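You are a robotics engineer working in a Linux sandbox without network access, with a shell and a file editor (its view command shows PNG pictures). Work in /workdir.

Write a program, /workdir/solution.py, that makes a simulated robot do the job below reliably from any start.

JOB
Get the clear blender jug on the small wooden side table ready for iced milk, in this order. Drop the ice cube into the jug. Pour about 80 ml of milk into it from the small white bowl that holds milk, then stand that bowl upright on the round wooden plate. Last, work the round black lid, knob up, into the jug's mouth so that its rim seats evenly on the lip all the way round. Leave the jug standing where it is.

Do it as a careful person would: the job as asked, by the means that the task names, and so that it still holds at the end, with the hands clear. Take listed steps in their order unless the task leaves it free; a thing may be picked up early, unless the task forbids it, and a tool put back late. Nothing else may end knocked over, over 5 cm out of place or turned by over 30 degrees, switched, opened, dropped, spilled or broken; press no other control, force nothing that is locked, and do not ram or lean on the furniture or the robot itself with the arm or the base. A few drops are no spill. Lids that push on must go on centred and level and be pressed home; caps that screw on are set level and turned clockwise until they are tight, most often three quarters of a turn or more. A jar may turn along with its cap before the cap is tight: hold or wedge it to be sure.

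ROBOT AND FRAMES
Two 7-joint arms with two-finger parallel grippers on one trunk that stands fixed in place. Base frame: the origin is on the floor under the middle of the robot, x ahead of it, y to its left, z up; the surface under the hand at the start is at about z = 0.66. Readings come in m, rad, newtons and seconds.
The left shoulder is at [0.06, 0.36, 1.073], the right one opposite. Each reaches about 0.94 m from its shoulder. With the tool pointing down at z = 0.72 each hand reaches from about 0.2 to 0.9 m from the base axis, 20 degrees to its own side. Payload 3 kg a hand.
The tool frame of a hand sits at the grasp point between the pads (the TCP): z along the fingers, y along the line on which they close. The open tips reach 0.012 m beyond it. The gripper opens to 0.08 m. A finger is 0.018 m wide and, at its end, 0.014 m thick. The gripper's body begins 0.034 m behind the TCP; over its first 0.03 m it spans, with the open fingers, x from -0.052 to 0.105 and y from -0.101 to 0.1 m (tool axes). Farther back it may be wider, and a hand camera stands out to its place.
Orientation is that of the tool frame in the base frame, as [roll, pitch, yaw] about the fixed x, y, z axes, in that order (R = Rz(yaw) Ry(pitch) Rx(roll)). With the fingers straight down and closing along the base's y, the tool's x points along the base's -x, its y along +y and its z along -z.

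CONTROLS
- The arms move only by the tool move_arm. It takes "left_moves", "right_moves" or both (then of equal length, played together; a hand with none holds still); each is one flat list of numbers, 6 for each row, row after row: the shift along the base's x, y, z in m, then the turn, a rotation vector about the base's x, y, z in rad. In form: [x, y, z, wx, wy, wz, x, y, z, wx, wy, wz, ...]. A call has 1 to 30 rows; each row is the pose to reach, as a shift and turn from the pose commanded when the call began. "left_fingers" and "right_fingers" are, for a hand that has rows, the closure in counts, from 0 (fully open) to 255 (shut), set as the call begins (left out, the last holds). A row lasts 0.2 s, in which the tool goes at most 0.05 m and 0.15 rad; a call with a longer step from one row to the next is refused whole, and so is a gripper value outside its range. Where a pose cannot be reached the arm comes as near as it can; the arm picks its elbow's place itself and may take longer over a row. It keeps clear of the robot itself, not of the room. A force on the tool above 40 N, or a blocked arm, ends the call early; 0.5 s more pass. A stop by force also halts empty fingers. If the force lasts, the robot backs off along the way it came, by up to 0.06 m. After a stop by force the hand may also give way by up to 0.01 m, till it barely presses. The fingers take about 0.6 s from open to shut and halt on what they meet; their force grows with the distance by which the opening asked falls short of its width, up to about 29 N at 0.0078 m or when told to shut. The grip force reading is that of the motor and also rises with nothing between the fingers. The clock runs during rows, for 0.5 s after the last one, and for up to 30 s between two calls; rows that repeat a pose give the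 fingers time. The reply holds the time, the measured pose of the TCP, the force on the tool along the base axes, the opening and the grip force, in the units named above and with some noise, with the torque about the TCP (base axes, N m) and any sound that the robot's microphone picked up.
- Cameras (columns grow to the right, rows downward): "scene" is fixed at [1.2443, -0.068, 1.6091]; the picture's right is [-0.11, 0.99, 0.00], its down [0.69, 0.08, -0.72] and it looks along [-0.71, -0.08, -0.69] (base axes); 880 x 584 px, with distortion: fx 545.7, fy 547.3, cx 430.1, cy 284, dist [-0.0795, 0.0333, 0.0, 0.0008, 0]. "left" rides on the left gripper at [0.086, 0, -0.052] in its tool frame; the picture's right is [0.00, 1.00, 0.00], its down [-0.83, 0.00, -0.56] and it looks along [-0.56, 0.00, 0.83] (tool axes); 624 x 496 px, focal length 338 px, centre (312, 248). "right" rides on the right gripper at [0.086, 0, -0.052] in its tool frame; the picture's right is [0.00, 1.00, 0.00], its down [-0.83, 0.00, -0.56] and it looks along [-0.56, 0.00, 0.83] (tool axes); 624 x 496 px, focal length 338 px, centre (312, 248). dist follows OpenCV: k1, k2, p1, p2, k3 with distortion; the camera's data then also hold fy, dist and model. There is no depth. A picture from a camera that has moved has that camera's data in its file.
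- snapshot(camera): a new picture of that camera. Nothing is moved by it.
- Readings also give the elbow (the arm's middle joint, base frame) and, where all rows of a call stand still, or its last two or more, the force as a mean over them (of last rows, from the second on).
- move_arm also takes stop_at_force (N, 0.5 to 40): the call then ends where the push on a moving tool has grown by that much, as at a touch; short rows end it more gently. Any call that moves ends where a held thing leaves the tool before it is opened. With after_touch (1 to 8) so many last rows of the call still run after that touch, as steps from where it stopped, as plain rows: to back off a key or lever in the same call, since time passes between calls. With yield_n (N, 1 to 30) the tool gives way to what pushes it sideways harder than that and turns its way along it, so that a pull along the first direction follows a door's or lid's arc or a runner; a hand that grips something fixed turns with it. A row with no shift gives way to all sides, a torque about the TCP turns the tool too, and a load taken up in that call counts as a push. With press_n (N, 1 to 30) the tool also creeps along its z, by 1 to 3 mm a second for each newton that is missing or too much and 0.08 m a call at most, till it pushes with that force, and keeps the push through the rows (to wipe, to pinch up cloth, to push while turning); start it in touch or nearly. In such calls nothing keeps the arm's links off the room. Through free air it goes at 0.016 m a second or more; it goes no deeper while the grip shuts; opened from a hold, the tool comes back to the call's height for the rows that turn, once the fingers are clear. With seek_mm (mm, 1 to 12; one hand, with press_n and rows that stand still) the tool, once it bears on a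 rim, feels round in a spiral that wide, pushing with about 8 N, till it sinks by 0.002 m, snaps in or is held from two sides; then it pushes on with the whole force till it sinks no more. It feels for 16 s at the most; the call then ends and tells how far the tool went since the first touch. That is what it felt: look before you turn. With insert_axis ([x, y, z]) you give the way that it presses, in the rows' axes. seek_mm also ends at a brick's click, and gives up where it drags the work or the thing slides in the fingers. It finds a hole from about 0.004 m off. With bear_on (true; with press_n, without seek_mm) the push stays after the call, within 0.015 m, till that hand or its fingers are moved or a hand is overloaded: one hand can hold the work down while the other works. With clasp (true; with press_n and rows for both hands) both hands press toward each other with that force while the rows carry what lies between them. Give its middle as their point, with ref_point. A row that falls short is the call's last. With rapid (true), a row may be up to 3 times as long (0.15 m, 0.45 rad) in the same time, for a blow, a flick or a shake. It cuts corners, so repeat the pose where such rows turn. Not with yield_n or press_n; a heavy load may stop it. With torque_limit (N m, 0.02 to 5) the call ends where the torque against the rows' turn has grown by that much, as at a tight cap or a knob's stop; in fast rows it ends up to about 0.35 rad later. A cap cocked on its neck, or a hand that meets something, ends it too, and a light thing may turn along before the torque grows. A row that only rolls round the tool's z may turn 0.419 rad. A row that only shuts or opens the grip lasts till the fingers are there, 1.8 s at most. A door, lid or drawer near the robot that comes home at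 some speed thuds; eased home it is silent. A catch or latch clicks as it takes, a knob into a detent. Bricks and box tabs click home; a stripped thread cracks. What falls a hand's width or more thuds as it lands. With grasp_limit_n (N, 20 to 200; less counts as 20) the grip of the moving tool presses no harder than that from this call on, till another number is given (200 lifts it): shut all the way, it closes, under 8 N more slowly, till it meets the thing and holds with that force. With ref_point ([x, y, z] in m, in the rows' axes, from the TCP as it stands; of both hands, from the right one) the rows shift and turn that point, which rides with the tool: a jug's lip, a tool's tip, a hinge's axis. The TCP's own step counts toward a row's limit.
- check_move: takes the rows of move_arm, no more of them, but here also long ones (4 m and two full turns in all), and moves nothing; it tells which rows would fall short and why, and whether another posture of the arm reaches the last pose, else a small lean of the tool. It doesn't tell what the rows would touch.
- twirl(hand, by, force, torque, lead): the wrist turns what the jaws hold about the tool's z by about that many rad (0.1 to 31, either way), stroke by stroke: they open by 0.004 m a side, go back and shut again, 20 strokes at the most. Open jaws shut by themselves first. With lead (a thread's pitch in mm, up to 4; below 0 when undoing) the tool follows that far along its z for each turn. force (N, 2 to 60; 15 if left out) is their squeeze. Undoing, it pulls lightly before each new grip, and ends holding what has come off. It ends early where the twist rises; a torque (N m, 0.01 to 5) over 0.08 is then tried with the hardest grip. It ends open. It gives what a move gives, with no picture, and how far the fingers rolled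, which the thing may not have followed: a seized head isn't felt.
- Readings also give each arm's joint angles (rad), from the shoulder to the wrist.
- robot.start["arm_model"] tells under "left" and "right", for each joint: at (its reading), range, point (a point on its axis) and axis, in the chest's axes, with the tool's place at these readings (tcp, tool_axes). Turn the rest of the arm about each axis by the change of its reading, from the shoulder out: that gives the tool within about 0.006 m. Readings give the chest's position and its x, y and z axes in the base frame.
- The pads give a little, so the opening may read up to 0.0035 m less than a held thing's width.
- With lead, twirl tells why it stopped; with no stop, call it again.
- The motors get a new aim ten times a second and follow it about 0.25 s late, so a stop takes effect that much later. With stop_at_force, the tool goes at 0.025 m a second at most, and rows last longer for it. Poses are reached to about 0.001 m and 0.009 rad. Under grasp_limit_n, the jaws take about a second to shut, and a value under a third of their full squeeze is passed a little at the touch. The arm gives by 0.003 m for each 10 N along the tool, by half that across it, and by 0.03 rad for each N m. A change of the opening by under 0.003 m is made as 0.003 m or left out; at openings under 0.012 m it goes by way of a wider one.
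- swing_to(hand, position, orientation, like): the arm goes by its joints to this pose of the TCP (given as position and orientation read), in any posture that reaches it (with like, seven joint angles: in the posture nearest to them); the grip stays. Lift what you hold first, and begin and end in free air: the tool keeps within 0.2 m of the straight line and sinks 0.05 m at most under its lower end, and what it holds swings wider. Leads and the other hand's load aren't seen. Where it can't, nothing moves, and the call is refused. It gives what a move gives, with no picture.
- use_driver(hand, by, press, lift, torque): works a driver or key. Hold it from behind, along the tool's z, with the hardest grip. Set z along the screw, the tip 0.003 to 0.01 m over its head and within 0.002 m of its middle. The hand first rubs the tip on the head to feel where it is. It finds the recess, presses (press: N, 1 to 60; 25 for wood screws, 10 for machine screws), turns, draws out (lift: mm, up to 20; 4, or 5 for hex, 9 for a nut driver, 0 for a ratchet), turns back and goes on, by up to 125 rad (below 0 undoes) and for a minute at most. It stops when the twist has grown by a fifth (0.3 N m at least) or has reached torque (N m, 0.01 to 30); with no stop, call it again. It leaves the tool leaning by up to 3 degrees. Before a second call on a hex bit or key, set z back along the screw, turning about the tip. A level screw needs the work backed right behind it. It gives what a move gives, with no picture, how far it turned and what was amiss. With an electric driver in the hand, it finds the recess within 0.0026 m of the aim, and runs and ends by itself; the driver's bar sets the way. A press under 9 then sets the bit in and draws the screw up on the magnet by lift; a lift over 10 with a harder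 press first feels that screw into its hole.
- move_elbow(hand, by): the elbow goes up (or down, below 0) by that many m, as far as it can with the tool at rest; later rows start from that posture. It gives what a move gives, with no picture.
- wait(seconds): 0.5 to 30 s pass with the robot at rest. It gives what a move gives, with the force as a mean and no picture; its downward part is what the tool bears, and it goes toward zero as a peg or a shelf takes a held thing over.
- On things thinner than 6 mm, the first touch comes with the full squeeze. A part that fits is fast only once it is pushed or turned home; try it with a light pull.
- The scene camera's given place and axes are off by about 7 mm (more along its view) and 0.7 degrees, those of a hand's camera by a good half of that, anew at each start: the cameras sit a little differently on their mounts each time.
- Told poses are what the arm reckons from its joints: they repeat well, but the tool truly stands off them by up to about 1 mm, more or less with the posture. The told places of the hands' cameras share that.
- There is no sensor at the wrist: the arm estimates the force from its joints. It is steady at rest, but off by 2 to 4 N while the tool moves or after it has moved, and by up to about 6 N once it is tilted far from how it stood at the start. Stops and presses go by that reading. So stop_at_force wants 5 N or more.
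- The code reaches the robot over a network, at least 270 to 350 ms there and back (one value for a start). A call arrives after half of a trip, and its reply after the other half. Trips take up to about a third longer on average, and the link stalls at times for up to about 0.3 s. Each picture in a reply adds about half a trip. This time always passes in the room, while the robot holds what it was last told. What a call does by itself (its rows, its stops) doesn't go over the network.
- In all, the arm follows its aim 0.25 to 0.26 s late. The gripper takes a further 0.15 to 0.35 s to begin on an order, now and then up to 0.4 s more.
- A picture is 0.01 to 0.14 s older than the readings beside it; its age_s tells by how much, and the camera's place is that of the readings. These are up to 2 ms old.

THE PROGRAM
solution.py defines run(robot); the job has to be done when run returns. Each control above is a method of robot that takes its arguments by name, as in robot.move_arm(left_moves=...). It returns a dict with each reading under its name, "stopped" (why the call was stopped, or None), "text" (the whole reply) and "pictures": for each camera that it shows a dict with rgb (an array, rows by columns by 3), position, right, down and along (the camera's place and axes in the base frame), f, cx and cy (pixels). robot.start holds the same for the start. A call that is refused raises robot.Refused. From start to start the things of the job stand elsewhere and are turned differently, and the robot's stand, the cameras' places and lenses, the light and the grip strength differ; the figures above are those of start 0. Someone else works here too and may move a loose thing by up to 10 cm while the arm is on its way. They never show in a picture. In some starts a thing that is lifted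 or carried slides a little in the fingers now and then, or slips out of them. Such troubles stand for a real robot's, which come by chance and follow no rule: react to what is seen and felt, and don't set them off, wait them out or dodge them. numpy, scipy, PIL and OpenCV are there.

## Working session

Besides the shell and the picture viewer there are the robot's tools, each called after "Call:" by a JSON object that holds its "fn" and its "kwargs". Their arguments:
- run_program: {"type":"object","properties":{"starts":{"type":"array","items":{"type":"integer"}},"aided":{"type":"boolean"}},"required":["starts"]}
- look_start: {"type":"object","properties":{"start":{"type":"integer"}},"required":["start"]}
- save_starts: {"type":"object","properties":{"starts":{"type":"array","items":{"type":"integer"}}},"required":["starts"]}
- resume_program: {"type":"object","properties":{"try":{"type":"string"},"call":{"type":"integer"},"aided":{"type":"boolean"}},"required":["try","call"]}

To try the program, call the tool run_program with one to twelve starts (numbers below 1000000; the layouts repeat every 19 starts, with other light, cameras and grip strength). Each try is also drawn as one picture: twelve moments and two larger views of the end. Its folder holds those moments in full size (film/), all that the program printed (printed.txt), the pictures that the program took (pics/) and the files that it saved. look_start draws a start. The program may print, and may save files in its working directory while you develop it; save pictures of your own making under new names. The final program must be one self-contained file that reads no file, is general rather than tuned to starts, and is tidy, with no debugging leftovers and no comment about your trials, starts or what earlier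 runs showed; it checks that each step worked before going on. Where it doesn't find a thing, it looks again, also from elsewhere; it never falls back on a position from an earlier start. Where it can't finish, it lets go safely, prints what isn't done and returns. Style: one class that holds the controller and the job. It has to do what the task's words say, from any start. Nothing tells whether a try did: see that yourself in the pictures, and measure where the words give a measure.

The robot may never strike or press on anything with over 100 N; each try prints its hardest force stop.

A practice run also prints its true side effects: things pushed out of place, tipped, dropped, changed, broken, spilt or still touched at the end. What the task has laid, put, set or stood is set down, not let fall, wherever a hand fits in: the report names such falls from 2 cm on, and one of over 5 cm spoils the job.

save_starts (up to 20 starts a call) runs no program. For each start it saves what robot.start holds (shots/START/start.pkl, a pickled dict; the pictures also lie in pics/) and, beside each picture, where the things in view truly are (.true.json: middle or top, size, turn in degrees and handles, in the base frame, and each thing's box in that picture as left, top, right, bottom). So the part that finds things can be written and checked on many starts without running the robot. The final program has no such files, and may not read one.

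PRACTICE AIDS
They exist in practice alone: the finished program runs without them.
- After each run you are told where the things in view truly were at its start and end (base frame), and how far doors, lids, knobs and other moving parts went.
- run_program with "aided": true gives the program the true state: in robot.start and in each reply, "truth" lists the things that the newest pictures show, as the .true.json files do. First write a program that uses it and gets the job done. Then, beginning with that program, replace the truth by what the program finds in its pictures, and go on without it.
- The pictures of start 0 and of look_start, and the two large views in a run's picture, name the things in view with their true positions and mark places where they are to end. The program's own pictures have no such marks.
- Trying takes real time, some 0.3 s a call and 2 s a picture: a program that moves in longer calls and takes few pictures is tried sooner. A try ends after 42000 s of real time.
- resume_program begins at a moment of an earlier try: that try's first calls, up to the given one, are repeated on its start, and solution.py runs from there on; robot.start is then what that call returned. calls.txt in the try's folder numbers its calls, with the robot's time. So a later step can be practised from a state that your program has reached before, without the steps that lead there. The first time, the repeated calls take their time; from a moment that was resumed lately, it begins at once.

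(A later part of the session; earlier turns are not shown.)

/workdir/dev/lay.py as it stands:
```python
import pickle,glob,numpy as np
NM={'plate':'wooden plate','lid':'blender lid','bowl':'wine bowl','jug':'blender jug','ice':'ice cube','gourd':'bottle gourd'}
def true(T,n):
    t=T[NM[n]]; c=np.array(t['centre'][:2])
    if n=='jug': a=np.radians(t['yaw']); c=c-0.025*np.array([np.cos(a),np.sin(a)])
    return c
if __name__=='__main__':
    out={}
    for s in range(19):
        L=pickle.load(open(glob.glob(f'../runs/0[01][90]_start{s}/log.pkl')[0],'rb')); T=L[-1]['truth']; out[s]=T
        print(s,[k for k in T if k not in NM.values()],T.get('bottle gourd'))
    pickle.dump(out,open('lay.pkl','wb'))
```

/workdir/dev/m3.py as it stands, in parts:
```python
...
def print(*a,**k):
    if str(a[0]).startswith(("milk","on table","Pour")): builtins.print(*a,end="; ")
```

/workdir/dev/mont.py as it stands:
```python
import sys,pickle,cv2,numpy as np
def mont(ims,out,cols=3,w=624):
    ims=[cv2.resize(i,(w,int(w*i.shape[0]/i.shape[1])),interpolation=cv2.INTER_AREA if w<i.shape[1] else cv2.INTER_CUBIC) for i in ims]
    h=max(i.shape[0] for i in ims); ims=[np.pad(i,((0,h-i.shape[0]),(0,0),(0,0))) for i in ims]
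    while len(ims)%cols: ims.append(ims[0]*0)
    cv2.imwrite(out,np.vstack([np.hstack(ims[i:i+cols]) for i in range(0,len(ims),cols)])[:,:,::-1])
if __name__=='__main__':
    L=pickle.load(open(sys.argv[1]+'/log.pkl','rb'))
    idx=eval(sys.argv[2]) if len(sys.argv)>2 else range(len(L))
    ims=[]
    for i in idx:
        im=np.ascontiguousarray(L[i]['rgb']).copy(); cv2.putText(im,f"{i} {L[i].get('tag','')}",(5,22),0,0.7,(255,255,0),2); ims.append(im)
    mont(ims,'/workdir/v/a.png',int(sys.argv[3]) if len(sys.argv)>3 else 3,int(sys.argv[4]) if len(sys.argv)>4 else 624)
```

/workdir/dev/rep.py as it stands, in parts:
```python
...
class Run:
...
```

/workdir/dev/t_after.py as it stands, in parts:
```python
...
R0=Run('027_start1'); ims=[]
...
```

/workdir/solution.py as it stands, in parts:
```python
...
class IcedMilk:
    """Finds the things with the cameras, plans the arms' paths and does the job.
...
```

```bash
cd /workdir/dev; cat > t_m6.py <<'E'
from rep import *
import solution as S0
D=pickle.load(open('milk4.pkl','rb')); lv=np.arange(0.008,0.0505,0.00025)
rad=np.interp(lv,*S0.IcedMilk.BOWL_INSIDE); ml=lambda l:1e6*np.pi*0.00025*(rad[lv<l]**2).sum()
for s,tag,m,(level,darker,rgb,shown) in D:
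    g=np.log(rgb.astype('f')+10).mean(-1); seam=np.argmax(darker[:-12])
    step=ndimage.gaussian_filter(g,(1.2,6),order=(1,0)); st=(np.tanh(step/0.02)*shown).sum(1)/np.maximum(shown.sum(1),80)
    k=np.argmax(-st*np.exp(-((lv-lv[seam]+0.001)/0.003)**2))
    med=np.median([level,lv[seam]+0.0003,lv[k]+0.0009])
    print(s,tag[0],'ml %.0f'%(m or 0),'lev-seam %.2f'%((level-lv[seam])*1e3),'lev-step %.2f'%((level-lv[k])*1e3),'st %.2f'%-st[k],'median ml %.0f'%ml(med), 'shown',int(shown[seam].sum()))
E
sed -n 1,30p rep.py; python3 - <<'E'
import sys; sys.path.insert(0,'/workdir'); sys.path.insert(0,'/workdir/dev')
import os; os.chdir('/workdir/dev')
exec(open('t_m6.py').read())
E
```

```text
"""load logged runs and rebuild the job's state at any snapshot"""
import pickle,glob,sys,time,numpy as np,mk
from lay import *
from mont import mont
exec(compile("".join(l for l in mk.source().splitlines(True) if not ("#DBG" in l and "print(" in l)),"src","exec"))
np.set_printoptions(suppress=True,linewidth=200)
class Run:
    def __init__(s,d):
        s.d=d if '/' in d else '/workdir/runs/'+d; s.L=pickle.load(open(s.d+'/log.pkl','rb')); s.start=s.L[0][2]
        fs=[f for f in sorted(glob.glob(s.d+'/pics/*.png')) if '/000_' not in f]; s.shots=[]; rd=s.start; T={}
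        fs=fs[len(fs)-sum(e[0]=='snapshot' for e in s.L):]
        for e in s.L:
            t=e[2].get('truth') or []
            T={**T,**{x['name']:x for x in (t['things'] if isinstance(t,dict) else t)}}
            if 'left_position' in e[2]: rd=e[2]
            if e[0]=='snapshot': s.shots.append(dict(cam=e[1]['camera'],rep=e[2],rd=rd,T=T,st=e[3],f=fs[len(s.shots)],by=e[4] if len(e)>4 else ''))
    def job(s,k=None):
        J=IcedMilk(s)
        if k is not None:
            st=pickle.loads(s.shots[k]['st']); st['table']=np.unpackbits(st['table']).reshape(J.MAP_SHAPE)>0; vars(J).update(st)
        return J
    def snapshot(s,camera): return {'pictures':{camera:dict(s.cur['rep']['pictures'][camera],rgb=cv2.imread(s.cur['f'])[:,:,::-1].copy())}}
    def view(s,J,k):
        s.cur=s.shots[k]; J.readings=s.cur['rd']; return J.look(s.cur['cam'])
    def by(s,*names): return [k for k,x in enumerate(s.shots) if all(n in x['by'] for n in names)]
def runs(*pats): return [Run(d[:-8]) for p in pats for d in sorted(glob.glob(f'/workdir/runs/{p}/log.pkl'),key=lambda d:(d[:17],int(d.split('start')[1][:-8])))]

def milkpic(J,txt):
    lv,sc,im,sh=J.dbg; im=im.astype('f'); m=np.median(im[sh>0],0); im=np.clip((im-m)*3+128,0,255)*(0.5+0.5*sh[...,None])
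    im=np.pad(im[::-1].astype('u1'),((0,0),(0,60),(0,0))); im=cv2.resize(im,None,fx=1.3,fy=2); H=im.shape[0]
42 t ml 111 lev-seam 0.70 lev-step 1.95 st 0.52 median ml 110 shown 240
42 h ml 114 lev-seam 0.45 lev-step 1.70 st 0.84 median ml 114 shown 173
42 h ml 42 lev-seam -0.05 lev-step 0.70 st 0.84 median ml 43 shown 178
42 h ml 31 lev-seam -0.05 lev-step 0.95 st 0.90 median ml 31 shown 181
42 t ml 31 lev-seam -0.30 lev-step 0.70 st 1.00 median ml 32 shown 240
45 t ml 120 lev-seam 0.95 lev-step 1.95 st 0.56 median ml 117 shown 198
45 h ml 120 lev-seam 1.45 lev-step 1.95 st 0.75 median ml 114 shown 152
45 h ml 49 lev-seam 0.45 lev-step 1.45 st 0.92 median ml 49 shown 156
45 h ml 41 lev-seam 0.45 lev-step 1.45 st 0.86 median ml 41 shown 155
45 t ml 41 lev-seam -0.05 lev-step 1.20 st 0.75 median ml 41 shown 240
50 t ml 116 lev-seam -0.30 lev-step 0.45 st 0.98 median ml 119 shown 240
50 h ml 116 lev-seam 0.20 lev-step 1.45 st 0.99 median ml 116 shown 169
50 h ml 44 lev-seam -0.30 lev-step 0.45 st 0.99 median ml 47 shown 172
50 h ml 35 lev-seam -0.30 lev-step 0.45 st 0.99 median ml 37 shown 173
50 t ml 33 lev-seam -0.80 lev-step 0.20 st 0.92 median ml 36 shown 240
1002 t ml 114 lev-seam 0.45 lev-step 1.45 st 0.88 median ml 114 shown 240
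1002 h ml 116 lev-seam 0.70 lev-step 1.70 st 0.99 median ml 114 shown 177
1002 h ml 47 lev-seam -0.55 lev-step 0.20 st 0.96 median ml 50 shown 182
1002 h ml 28 lev-seam -0.55 lev-step 0.20 st 0.94 median ml 31 shown 185
1002 t ml 27 lev-seam 0.95 lev-step 1.70 st 0.91 median ml 25 shown 240
1004 t ml 114 lev-seam -0.30 lev-step 1.70 st 0.89 median ml 114 shown 221
1004 t ml 114 lev-seam -0.30 lev-step 1.70 st 0.91 median ml 114 shown 240
1004 h ml 110 lev-seam 0.20 lev-step 0.70 st 0.97 median ml 111 shown 158
1004 h ml 50 lev-seam 0.20 lev-step 1.20 st 1.00 median ml 50 shown 156
1004 h ml 29 lev-seam -0.05 lev-step 0.95 st 0.99 median ml 29 shown 132
1004 t ml 31 lev-seam -0.30 lev-step 0.70 st 1.00 median ml 32 shown 240
1006 t ml 103 lev-seam 1.20 lev-step 1.95 st 0.61 median ml 98 shown 224
1006 t ml 105 lev-seam 1.20 lev-step 1.95 st 0.68 median ml 101 shown 240
1006 h ml 98 lev-seam 1.20 lev-step 1.95 st 0.97 median ml 94 shown 158
1006 h ml 38 lev-seam 1.95 lev-step -24.80 st 0.11 median ml 38 shown 41
1006 h ml 22 lev-seam 0.95 lev-step 1.45 st 0.56 median ml 20 shown 93
1006 t ml 23 lev-seam -0.80 lev-step 0.20 st 0.99 median ml 25 shown 240
1007 t ml 114 lev-seam 0.95 lev-step 2.20 st 0.65 median ml 111 shown 240
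1007 t ml 114 lev-seam -0.30 lev-step 1.70 st 0.90 median ml 114 shown 210
1007 h ml 113 lev-seam -0.05 lev-step 0.45 st 0.97 median ml 116 shown 165
1007 h ml 49 lev-seam -0.30 lev-step 0.45 st 1.00 median ml 51 shown 171
1007 h ml 28 lev-seam -0.30 lev-step 0.45 st 1.00 median ml 30 shown 170
1007 t ml 29 lev-seam -0.30 lev-step 0.70 st 1.00 median ml 30 shown 240
1008 t ml 114 lev-seam 0.70 lev-step 2.20 st 0.43 median ml 113 shown 209
1008 h ml 117 lev-seam 0.95 lev-step 1.70 st 0.76 median ml 114 shown 175
1008 h ml 43 lev-seam -0.05 lev-step 0.70 st 0.84 median ml 44 shown 178
1008 h ml 36 lev-seam -0.05 lev-step 0.95 st 0.93 median ml 36 shown 178
1008 t ml 41 lev-seam 1.45 lev-step 3.20 st 0.69 median ml 37 shown 240
```

Call:
{"fn": "run_program", "kwargs": {"starts": [1010,1011,1012,1013,1014,1015,1016,1017,1018,1019,1020,1021], "aided": false}}

```text
start 1010: the program ran to its end; ended at 354 s after 147 calls; force stops 0; side effects: none; picture: runs/029_start1010/film.png
truly, at the start (base frame, m): ice cube middle [0.489, -0.093, 0.674], turned -72.0 degrees; blender jug middle [0.486, 0.063, 0.763], turned -174.0 degrees; wine bowl middle [0.636, 0.238, 0.687], turned -35.0 degrees; wooden plate middle [0.759, -0.226, 0.669], turned -45.0 degrees; blender lid middle [0.483, -0.244, 0.679], turned -163.0 degrees
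truly, at the end (base frame, m): blender jug middle [0.486, 0.063, 0.763], turned -174.0 degrees; wine bowl middle [0.76, -0.226, 0.705], turned -112.0 degrees; wooden plate middle [0.759, -0.226, 0.669], turned -45.0 degrees; blender lid middle [0.512, 0.066, 0.872], turned -141.0 degrees
Poured 80 ml of milk.

start 1011: the program ran to its end; ended at 373 s after 150 calls; force stops 0; side effects: none; picture: runs/029_start1011/film.png
truly, at the start (base frame, m): ice cube middle [0.511, -0.182, 0.674], turned -137.0 degrees; blender jug middle [0.42, -0.008, 0.763], turned -84.0 degrees; wine bowl middle [0.68, 0.235, 0.687], turned -75.0 degrees; wooden plate middle [0.846, -0.195, 0.669], turned 13.0 degrees; blender lid middle [0.434, -0.303, 0.679], turned 101.0 degrees
truly, at the end (base frame, m): blender jug middle [0.42, -0.007, 0.763], turned -84.0 degrees; wine bowl middle [0.848, -0.195, 0.705], turned -90.0 degrees; wooden plate middle [0.846, -0.195, 0.669], turned 13.0 degrees; blender lid middle [0.418, 0.018, 0.872], turned 146.0 degrees
Poured 81 ml of milk.

start 1012: the program ran to its end; ended at 326 s after 134 calls; force stops 0; side effects: none; picture: runs/029_start1012/film.png
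truly, at the start (base frame, m): ice cube middle [0.574, -0.205, 0.674], turned 29.0 degrees; blender jug middle [0.384, -0.049, 0.763], turned 136.0 degrees; wine bowl middle [0.49, 0.226, 0.687], turned -127.0 degrees; wooden plate middle [0.791, -0.287, 0.669], turned 59.0 degrees; blender lid middle [0.377, -0.3, 0.679], turned 0.0 degrees; bottle gourd middle [0.75, -0.036, 0.765], turned 90.0 degrees
truly, at the end (base frame, m): blender jug middle [0.384, -0.049, 0.763], turned 136.0 degrees; wine bowl middle [0.792, -0.287, 0.705], turned -158.0 degrees; wooden plate middle [0.791, -0.287, 0.669], turned 59.0 degrees; blender lid middle [0.403, -0.067, 0.872], turned 23.0 degrees
Poured 85 ml of milk.

start 1013: the program ran to its end; ended at 313 s after 123 calls; force stops 0; side effects: none; picture: runs/029_start1013/film.png
truly, at the start (base frame, m): ice cube middle [0.572, -0.217, 0.674], turned 165.0 degrees; blender jug middle [0.416, -0.082, 0.763], turned -92.0 degrees; wine bowl middle [0.599, -0.077, 0.687], turned -121.0 degrees; wooden plate middle [0.804, -0.349, 0.669], turned -177.0 degrees; blender lid middle [0.434, -0.344, 0.679], turned -65.0 degrees
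truly, at the end (base frame, m): blender jug middle [0.417, -0.081, 0.763], turned -91.0 degrees; wine bowl middle [0.805, -0.348, 0.705], turned -134.0 degrees; wooden plate middle [0.804, -0.349, 0.669], turned -177.0 degrees; blender lid middle [0.418, -0.056, 0.872], turned -18.0 degrees
Poured 82 ml of milk.

start 1014: the program ran to its end; ended at 312 s after 125 calls; force stops 0; side effects: none; picture: runs/029_start1014/film.png
truly, at the start (base frame, m): ice cube middle [0.341, -0.119, 0.674], turned 169.0 degrees; blender jug middle [0.478, -0.154, 0.763], turned 86.0 degrees; wine bowl middle [0.713, 0.055, 0.687], turned -1.0 degrees; wooden plate middle [0.791, -0.353, 0.669], turned -82.0 degrees; blender lid middle [0.492, -0.394, 0.679], turned 171.0 degrees; bottle gourd middle [0.75, -0.098, 0.765], turned 90.0 degrees
truly, at the end (base frame, m): blender jug middle [0.478, -0.154, 0.763], turned 86.0 degrees; wine bowl middle [0.792, -0.352, 0.705], turned 23.0 degrees; wooden plate middle [0.791, -0.353, 0.669], turned -82.0 degrees; blender lid middle [0.477, -0.179, 0.872], turned -54.0 degrees
Poured 84 ml of milk.

start 1015: the program ran to its end; ended at 311 s after 130 calls; force stops 0; side effects: none; picture: runs/029_start1015/film.png
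truly, at the start (base frame, m): ice cube middle [0.55, -0.223, 0.674], turned -78.0 degrees; blender jug middle [0.406, -0.011, 0.763], turned 5.0 degrees; wine bowl middle [0.324, 0.211, 0.687], turned 48.0 degrees; wooden plate middle [0.749, -0.259, 0.669], turned -176.0 degrees; blender lid middle [0.415, -0.301, 0.679], turned 15.0 degrees; bottle gourd middle [0.7, 0.005, 0.765], turned 90.0 degrees
truly, at the end (base frame, m): blender jug middle [0.406, -0.01, 0.763], turned 5.0 degrees; wine bowl middle [0.749, -0.257, 0.705], turned -44.0 degrees; wooden plate middle [0.749, -0.259, 0.669], turned -176.0 degrees; blender lid middle [0.382, -0.012, 0.872], turned 60.0 degrees
Poured 83 ml of milk.

start 1016: the program ran to its end; ended at 375 s after 158 calls; force stops 0; side effects: none; picture: runs/029_start1016/film.png
truly, at the start (base frame, m): ice cube middle [0.398, -0.178, 0.674], turned 142.0 degrees; blender jug middle [0.536, -0.079, 0.763], turned 114.0 degrees; wine bowl middle [0.677, 0.177, 0.687], turned 137.0 degrees; wooden plate middle [0.72, -0.323, 0.669], turned 1.0 degrees; blender lid middle [0.43, -0.304, 0.679], turned -87.0 degrees
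truly, at the end (base frame, m): blender jug middle [0.536, -0.079, 0.763], turned 115.0 degrees; wine bowl middle [0.72, -0.321, 0.705], turned 45.0 degrees; wooden plate middle [0.72, -0.323, 0.669], turned 1.0 degrees; blender lid middle [0.547, -0.102, 0.872], turned -63.0 degrees
Poured 90 ml of milk.

start 1017: the program ran to its end; ended at 396 s after 155 calls; force stops 0; side effects: none; picture: runs/029_start1017/film.png
truly, at the start (base frame, m): ice cube middle [0.305, -0.135, 0.674], turned 155.0 degrees; blender jug middle [0.398, -0.002, 0.763], turned -173.0 degrees; wine bowl middle [0.479, 0.296, 0.687], turned -156.0 degrees; wooden plate middle [0.699, -0.199, 0.669], turned 44.0 degrees; blender lid middle [0.401, -0.284, 0.679], turned -139.0 degrees; bottle gourd middle [0.768, 0.12, 0.765], turned 90.0 degrees
truly, at the end (base frame, m): blender jug middle [0.398, -0.002, 0.763], turned -172.0 degrees; wine bowl middle [0.7, -0.199, 0.705], turned -67.0 degrees; wooden plate middle [0.699, -0.199, 0.669], turned 44.0 degrees; blender lid middle [0.423, 0.002, 0.872], turned -139.0 degrees
Poured 85 ml of milk.

start 1018: the program ran to its end; ended at 311 s after 130 calls; force stops 0; side effects: none; picture: runs/029_start1018/film.png
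truly, at the start (base frame, m): ice cube middle [0.345, -0.09, 0.674], turned 48.0 degrees; blender jug middle [0.377, 0.141, 0.763], turned 169.0 degrees; wine bowl middle [0.427, 0.315, 0.687], turned -103.0 degrees; wooden plate middle [0.733, -0.184, 0.669], turned 152.0 degrees; blender lid middle [0.468, -0.065, 0.679], turned -93.0 degrees; bottle gourd middle [0.7, 0.171, 0.765], turned 90.0 degrees
truly, at the end (base frame, m): blender jug middle [0.378, 0.141, 0.763], turned 169.0 degrees; wine bowl middle [0.735, -0.183, 0.705], turned -23.0 degrees; wooden plate middle [0.733, -0.184, 0.669], turned 152.0 degrees; blender lid middle [0.402, 0.137, 0.872], turned -97.0 degrees
Poured 85 ml of milk.

start 1019: the program ran to its end; ended at 357 s after 149 calls; force stops 0; side effects: none; picture: runs/029_start1019/film.png
truly, at the start (base frame, m): ice cube middle [0.758, 0.085, 0.674], turned -45.0 degrees; blender jug middle [0.694, -0.157, 0.763], turned -169.0 degrees; wine bowl middle [0.421, -0.291, 0.687], turned 83.0 degrees; wooden plate middle [0.413, 0.251, 0.669], turned -118.0 degrees; blender lid middle [0.755, 0.281, 0.679], turned 15.0 degrees; bottle gourd middle [0.358, -0.12, 0.765], turned -90.0 degrees
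truly, at the end (base frame, m): blender jug middle [0.695, -0.157, 0.763], turned -169.0 degrees; wine bowl middle [0.412, 0.251, 0.705], turned 90.0 degrees; wooden plate middle [0.413, 0.251, 0.669], turned -118.0 degrees; blender lid middle [0.72, -0.152, 0.872], turned -30.0 degrees
Poured 85 ml of milk.

start 1020: the program ran to its end; ended at 416 s after 164 calls; force stops 0; side effects: none; picture: runs/029_start1020/film.png
truly, at the start (base frame, m): ice cube middle [0.531, -0.019, 0.674], turned -171.0 degrees; blender jug middle [0.43, 0.101, 0.763], turned 92.0 degrees; wine bowl middle [0.616, 0.173, 0.687], turned 94.0 degrees; wooden plate middle [0.861, -0.209, 0.669], turned -84.0 degrees; blender lid middle [0.551, -0.218, 0.679], turned 44.0 degrees
truly, at the end (base frame, m): blender jug middle [0.431, 0.101, 0.763], turned 92.0 degrees; wine bowl middle [0.864, -0.208, 0.705], turned -135.0 degrees; wooden plate middle [0.861, -0.209, 0.669], turned -84.0 degrees; blender lid middle [0.432, 0.076, 0.872], turned 66.0 degrees
Poured 77 ml of milk.

start 1021: the program ran to its end; ended at 385 s after 156 calls; force stops 0; side effects: none; picture: runs/029_start1021/film.png
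truly, at the start (base frame, m): ice cube middle [0.416, -0.176, 0.674], turned -170.0 degrees; blender jug middle [0.356, 0.192, 0.763], turned 154.0 degrees; wine bowl middle [0.604, 0.18, 0.687], turned 80.0 degrees; wooden plate middle [0.74, -0.256, 0.669], turned -67.0 degrees; blender lid middle [0.352, -0.312, 0.679], turned 73.0 degrees
truly, at the end (base frame, m): blender jug middle [0.356, 0.192, 0.763], turned 154.0 degrees; wine bowl middle [0.742, -0.255, 0.705], turned -90.0 degrees; wooden plate middle [0.74, -0.256, 0.669], turned -67.0 degrees; blender lid middle [0.379, 0.181, 0.872], turned 118.0 degrees
Poured 79 ml of milk.
```

```bash
cd /workdir/dev; ls ../runs/029_start1010 ../runs/029_start1010/film; cat t_after.py; timeout 550 python3 t_after.py "029*"
```

```text
../runs/029_start1010:
calls.txt
film
film.png
pics
printed.txt
solution.py

../runs/029_start1010/film:
00_0s.png
01_21s.png
02_41s.png
03_63s.png
04_83s.png
05_103s.png
06_143s.png
07_171s.png
08_207s.png
09_254s.png
10_300s.png
11_354s.png
from rep import *
import json,re
R0=Run('027_start1'); ims=[]
for d in sorted(glob.glob('/workdir/runs/'+sys.argv[1])):
    J=R0.job(); V=[]
    for f in sorted(glob.glob(d+'/pics/*.png')):
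        if '/000_' in f: continue
        j=json.load(open(f[:-4]+'.json')); cam=f[:-4].split('_')[-1]
        j={k:(np.array(v) if isinstance(v,list) else v) for k,v in j.items()}; j['rgb']=cv2.imread(f)[:,:,::-1].copy()
        A=np.array([j['right'],j['down'],j['along']]).T@np.array([[0,1,0],[-.827,0,-.562],[-.562,0,.827]]); U,_,W=np.linalg.svd(A); A=U@W
        pose=J.make_pose(j['position']-A@(.086,0,-.052),A,0)
        V.append((f,cam,j,pose))
    def view(e,w):
        J.pose=lambda h:e[3]; J.width=lambda h:w; R0.snapshot=lambda camera:{'pictures':{camera:e[2]}}; return J.look(e[1])
    J.find_all([view(e,.08) for e in V[:6]],()); b0=J.things['bowl']; b1=J.things['plate']+.018*J.UP; res=[]
    for foot,pick in ((b0,0),(b1,-1)):
        c=[e for e in V if abs(e[3][2]-foot[2]-.091)<.007 and np.linalg.norm(e[3][:2]-foot[:2])<.08]
        v=view(c[pick],.025); f,s,_=J.fit_standing(v,J.OUTLINES['bowl'],foot); ml=J.find_milk(v,f,J.UP); res.append(ml or np.nan)
        if pick: ims.append(milkpic(J,'%s %.0f'%(d[-4:],ml or -1)))
    print(d[-4:],'before %.0f after %.0f poured %.0f'%(*res,res[0]-res[1]),'| program',re.findall(r'Poured (\d+)',open(d+'/printed.txt').read()))
mont(ims,'../v/a.png',5,320)Traceback (most recent call last):
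  File "/workdir/dev/t_after.py", line 3, in <module>
    R0=Run('027_start1'); ims=[]
  File "/workdir/dev/rep.py", line 16, in __init__
    if e[0]=='snapshot': s.shots.append(dict(cam=e[1]['camera'],rep=e[2],rd=rd,T=T,st=e[3],f=fs[len(s.shots)],by=e[4] if len(e)>4 else ''))
                                                                                             ~~^^^^^^^^^^^^^^
IndexError: list index out of range
```

View /workdir/runs/029_start1016/film.png

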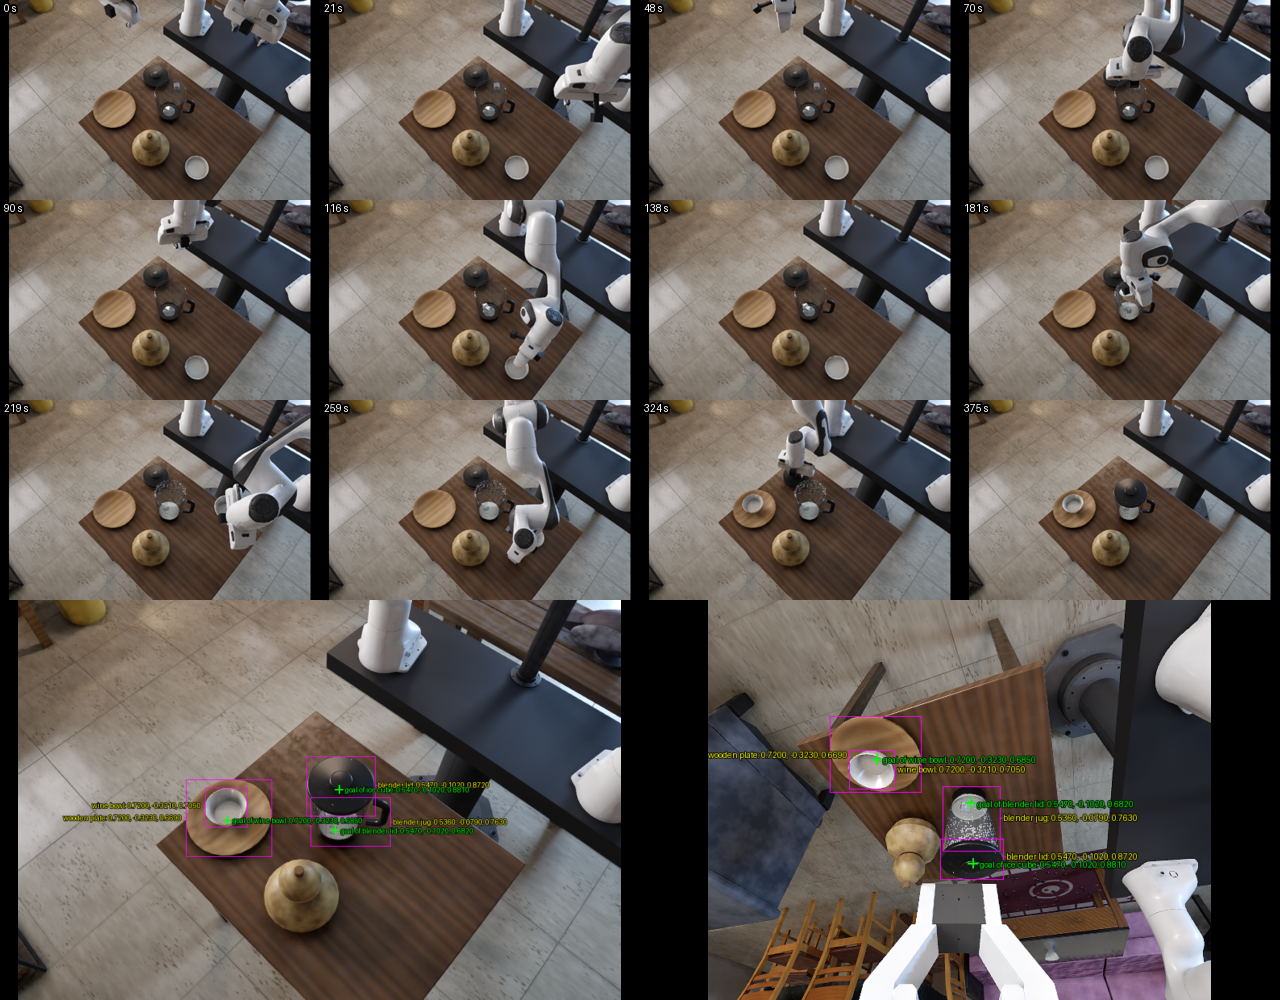

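```bash
cd /workdir/dev; ls ../runs/027_start1; python3 - <<'E'
s=open('t_after.py').read()
s=s.replace("R0=Run('027_start1')","R0=Run.__new__(Run); R0.start=pickle.load(open('/workdir/runs/027_start1/log.pkl','rb'))[0][2]")
open('t_after.py','w').write(s)
E
timeout 570 python3 t_after.py "029*"
```

```text
calls.txt
film.png
log.pkl
printed.txt
solution.py
1010 before 116 after 35 poured 81 | program ['80']
1011 before 107 after 26 poured 81 | program ['81']
1012 before 116 after 34 poured 82 | program ['85']
1013 before 117 after 34 poured 83 | program ['82']
1014 before 111 after 30 poured 81 | program ['84']
1015 before 114 after 40 poured 74 | program ['83']
1016 before 116 after 31 poured 85 | program ['90']
1017 before 105 after 28 poured 77 | program ['85']
1018 before 116 after 38 poured 78 | program ['85']
1019 before 117 after 31 poured 86 | program ['85']
1020 before 113 after 37 poured 76 | program ['77']
1021 before 111 after 31 poured 80 | program ['79']
```

```bash
cd /workdir/dev; python3 - <<'E'
import cv2,glob,numpy as np,json
from mont import mont
ims=[]
for d in sorted(glob.glob('/workdir/runs/029*')):
    f=sorted(glob.glob(d+'/film/*.png'))[-1]; im=cv2.imread(f)[:,:,::-1]; H,W=im.shape[:2]
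    im=im[int(.25*H):int(.95*H),int(.17*W):int(.83*W)].copy(); cv2.putText(im,d[-4:],(5,25),0,.8,(255,255,0),2); ims.append(im)
mont(ims,'../v/b.png',4,440)
E
for d in ../runs/029*; do echo $d $(cat $d/printed.txt | tr '\n' ' '); done; head -c 1200 ../runs/029_start1016/calls.txt; grep -il "slip\|left the\|thud" ../runs/029*/calls.txt
```

```text
../runs/029_start1010 Poured 80 ml of milk.
../runs/029_start1011 Poured 81 ml of milk.
../runs/029_start1012 Poured 85 ml of milk.
../runs/029_start1013 Poured 82 ml of milk.
../runs/029_start1014 Poured 84 ml of milk.
../runs/029_start1015 Poured 83 ml of milk.
../runs/029_start1016 Poured 90 ml of milk.
../runs/029_start1017 Poured 85 ml of milk.
../runs/029_start1018 Poured 85 ml of milk.
../runs/029_start1019 Poured 85 ml of milk.
../runs/029_start1020 Poured 77 ml of milk.
../runs/029_start1021 Poured 79 ml of milk.
1 3.1 s move_arm
2 3.4 s snapshot
3 3.9 s snapshot
4 6.1 s move_arm
5 6.4 s snapshot
6 6.8 s snapshot
7 11.6 s move_arm
8 11.9 s snapshot
9 12.3 s snapshot
10 21.1 s move_arm
11 25.5 s move_arm
12 25.8 s snapshot
13 30.8 s move_arm
14 35.6 s move_arm
15 35.9 s snapshot
16 42.1 s move_arm
17 44.0 s swing_to
18 48.5 s move_arm
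19 52.9 s move_arm
20 53.1 s snapshot
21 58.1 s move_arm
22 62.9 s move_arm
23 63.2 s snapshot
24 70.0 s snapshot
25 70.4 s snapshot
26 72.5 s move_arm
27 76.7 s move_arm
28 77.0 s snapshot
29 78.5 s move_arm
30 80.7 s move_arm
31 82.6 s move_arm
32 87.4 s move_arm
33 90.3 s move_arm
34 92.9 s move_arm
35 93.2 s snapshot
36 94.7 s move_arm
37 96.7 s move_arm
38 99.5 s move_arm
39 101.1 s move_arm
40 103.7 s move_arm
41 105.7 s move_arm
42 106.0 s snapshot
43 106.5 s snapshot
44 106.9 s snapshot
45 109.5 s move_arm
46 114.7 s move_arm
47 115.0 s snapshot
48 116.4 s move_arm
49 118.6 s move_arm
50 120.0 s move_arm
51 120.3 s snapshot
52 122.8 s move_arm
53 125.4 s move_arm
54 130.4 s move_arm
55 135.0 s move_arm
56 136.7 s swing_to
57 138.3 s move_arm
58 144.3 s move_arm
59 144.6 s snapshot
60 146.1 s move_arm
61 148.2 s move_arm
62 149.7 s move_arm
63 149.9 s sn
```

View /workdir/v/b.png

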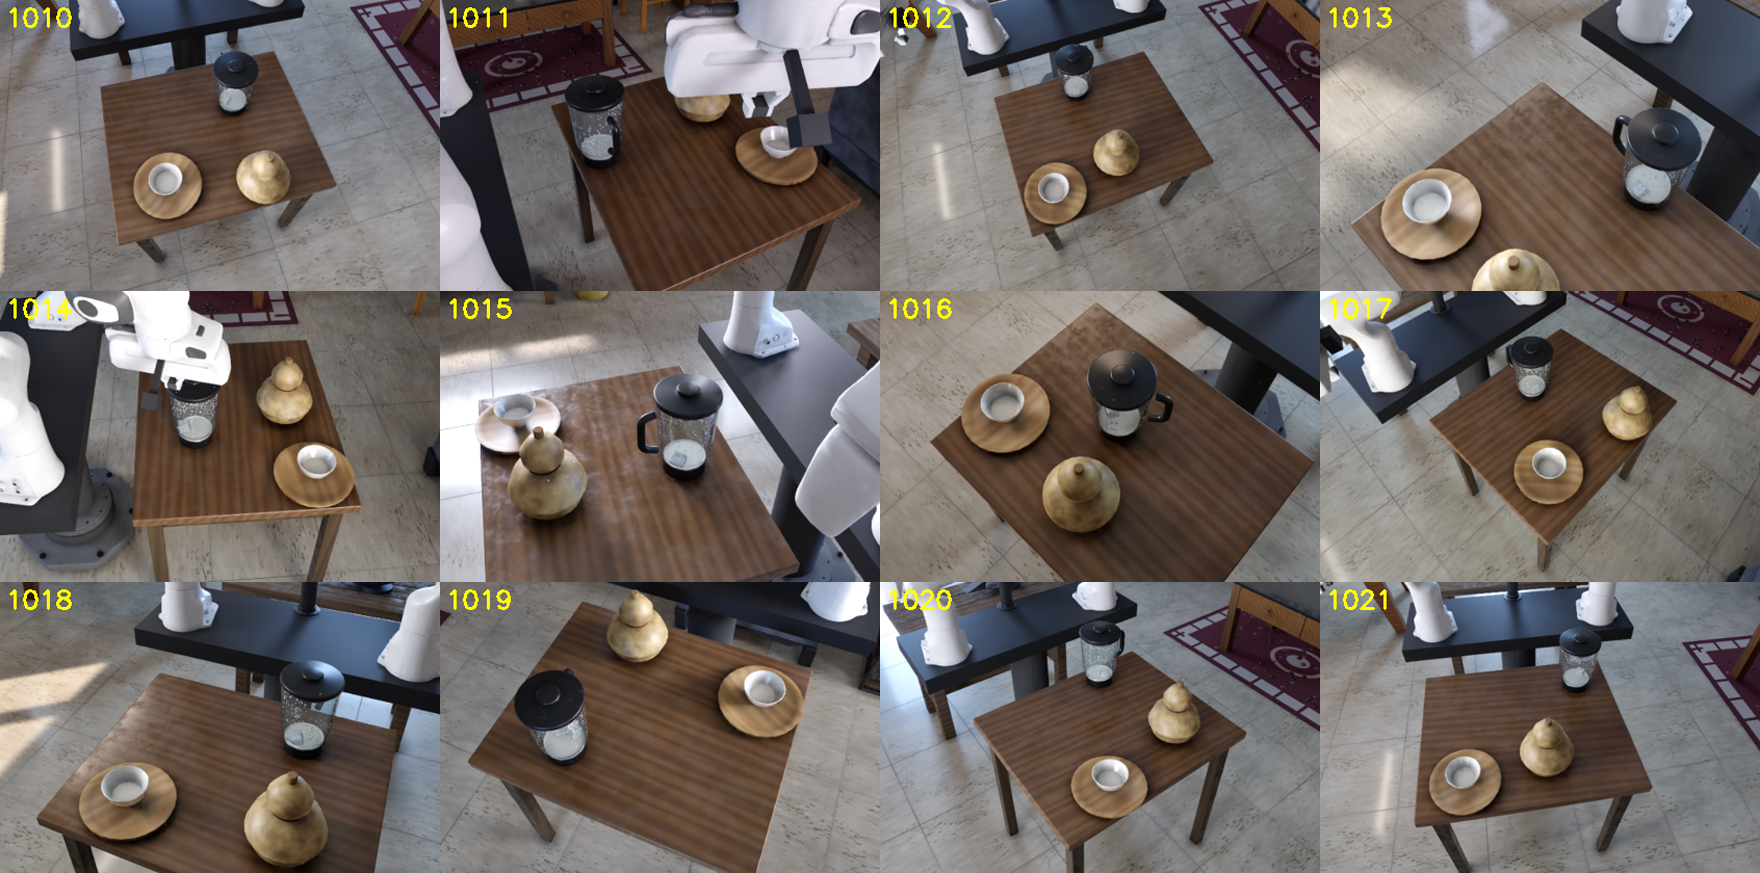

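```bash
cd /workdir/dev; python3 - <<'E'
import cv2,glob,numpy as np,json
from mont import mont
ax={1010:(.512,.066),1011:(.418,.018),1012:(.403,-.067),1013:(.418,-.056),1014:(.477,-.179),1015:(.382,-.012),1016:(.547,-.102),1017:(.423,.002),1018:(.402,.137),1019:(.72,-.152),1020:(.432,.076),1021:(.379,.181)}
ims=[]
for s,xy in ax.items():
    d=f'/workdir/runs/029_start{s}'; c=[]
    for f in sorted(glob.glob(d+'/pics/*.png')):
        if 'scene' in f or '/000_' in f: continue
        j=json.load(open(f[:-4]+'.json')); p=np.array(j['position']); v=np.r_[xy,.69]-p
        q=np.array([j['right'],j['down'],j['along']])@v; u=(j['cx']+j['f']*q[0]/q[2],j['cy']+j['f']*q[1]/q[2])
        if np.linalg.norm(v[:2])<.1 and p[2]<1.1: c.append((f,u,p[2]))
    # the low look at the rim before the lid is taken: the lowest of the later views
    later=c[2:]; f,u,z=min(later,key=lambda e:abs(e[2]-.965))
    for f,u,z in (c[1],(f,u,z)):
        im=cv2.getRectSubPix(cv2.imread(f),(130,130),u)[:,:,::-1]; im=cv2.resize(im,(280,280),interpolation=cv2.INTER_CUBIC).copy()
        cv2.putText(im,f'{s} {f.split("/")[-1][:3]}',(5,20),0,.6,(255,255,0),2); ims.append(im)
mont(ims,'../v/c.png',6,280)
E
```

```text
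(no output)
```

View /workdir/v/c.png

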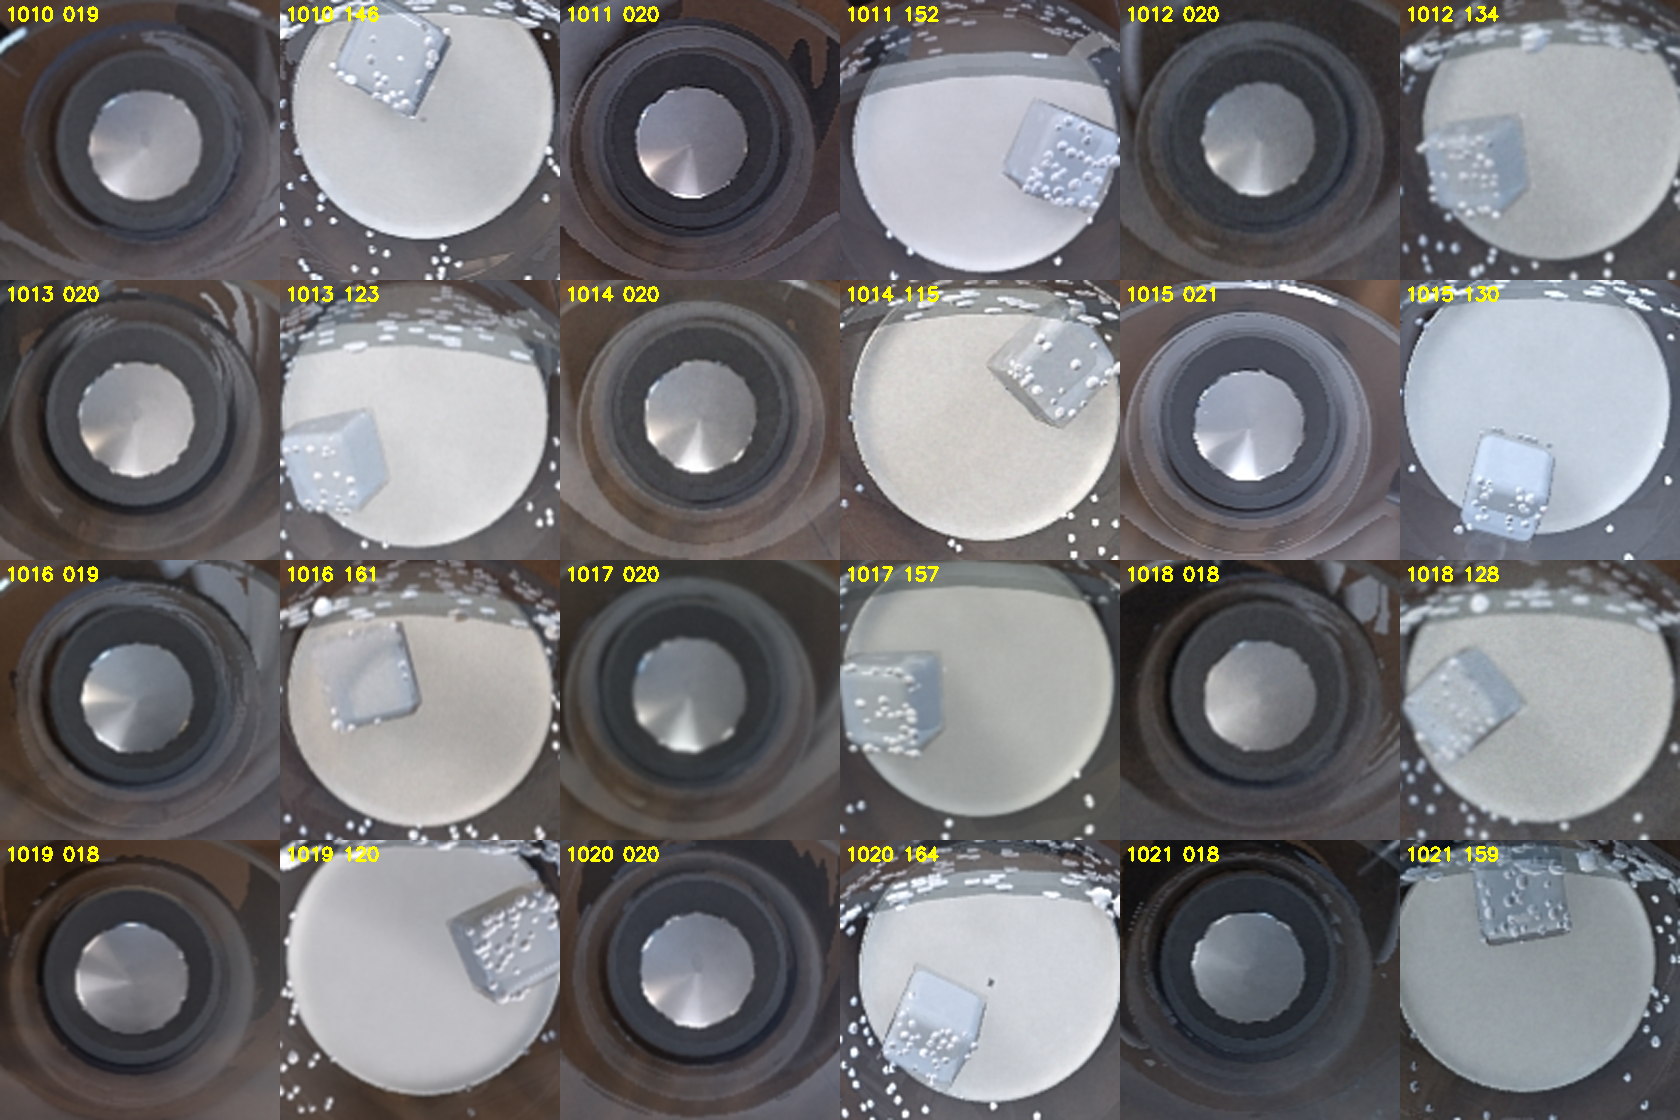

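```bash
cd /workdir; cmp solution.py runs/029_start1021/solution.py && echo "identical to the tested file"; wc -l solution.py; grep -n "^class \|^def \|^import \|^from " solution.py; grep -n -i "open(\|pickle\|truth\|imwrite\|imread\|DBG\|np.load\|trial\|earlier run" solution.py; grep -n "print(" solution.py; cat runs/026_start1000/printed.txt runs/026_start1005/printed.txt
```

```text
identical to the tested file
1152 solution.py
2:import cv2
3:import numpy as np
4:from scipy import ndimage
5:from scipy.optimize import least_squares, minimize
6:from scipy.spatial.transform import Rotation
9:class IcedMilk:
1151:def run(robot):
1048:                print(f"Poured {self.milk_at_first - left:.0f} ml of milk.")
1139:                print("Trouble:", trouble)
1142:            print("Not done:", lack)
1147:                print("Trouble:", trouble)
1148:        print("Not done: the hands are not clear")
Poured 82 ml of milk.
Trouble: a move was stopped: stopped in row 5 (left hand): the held thing left the tool; the commanded pose is now the measured one
Poured 84 ml of milk.
Trouble: a move was stopped: stopped in row 5 (right hand): the held thing left the tool; the commanded pose is now the measured one
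```

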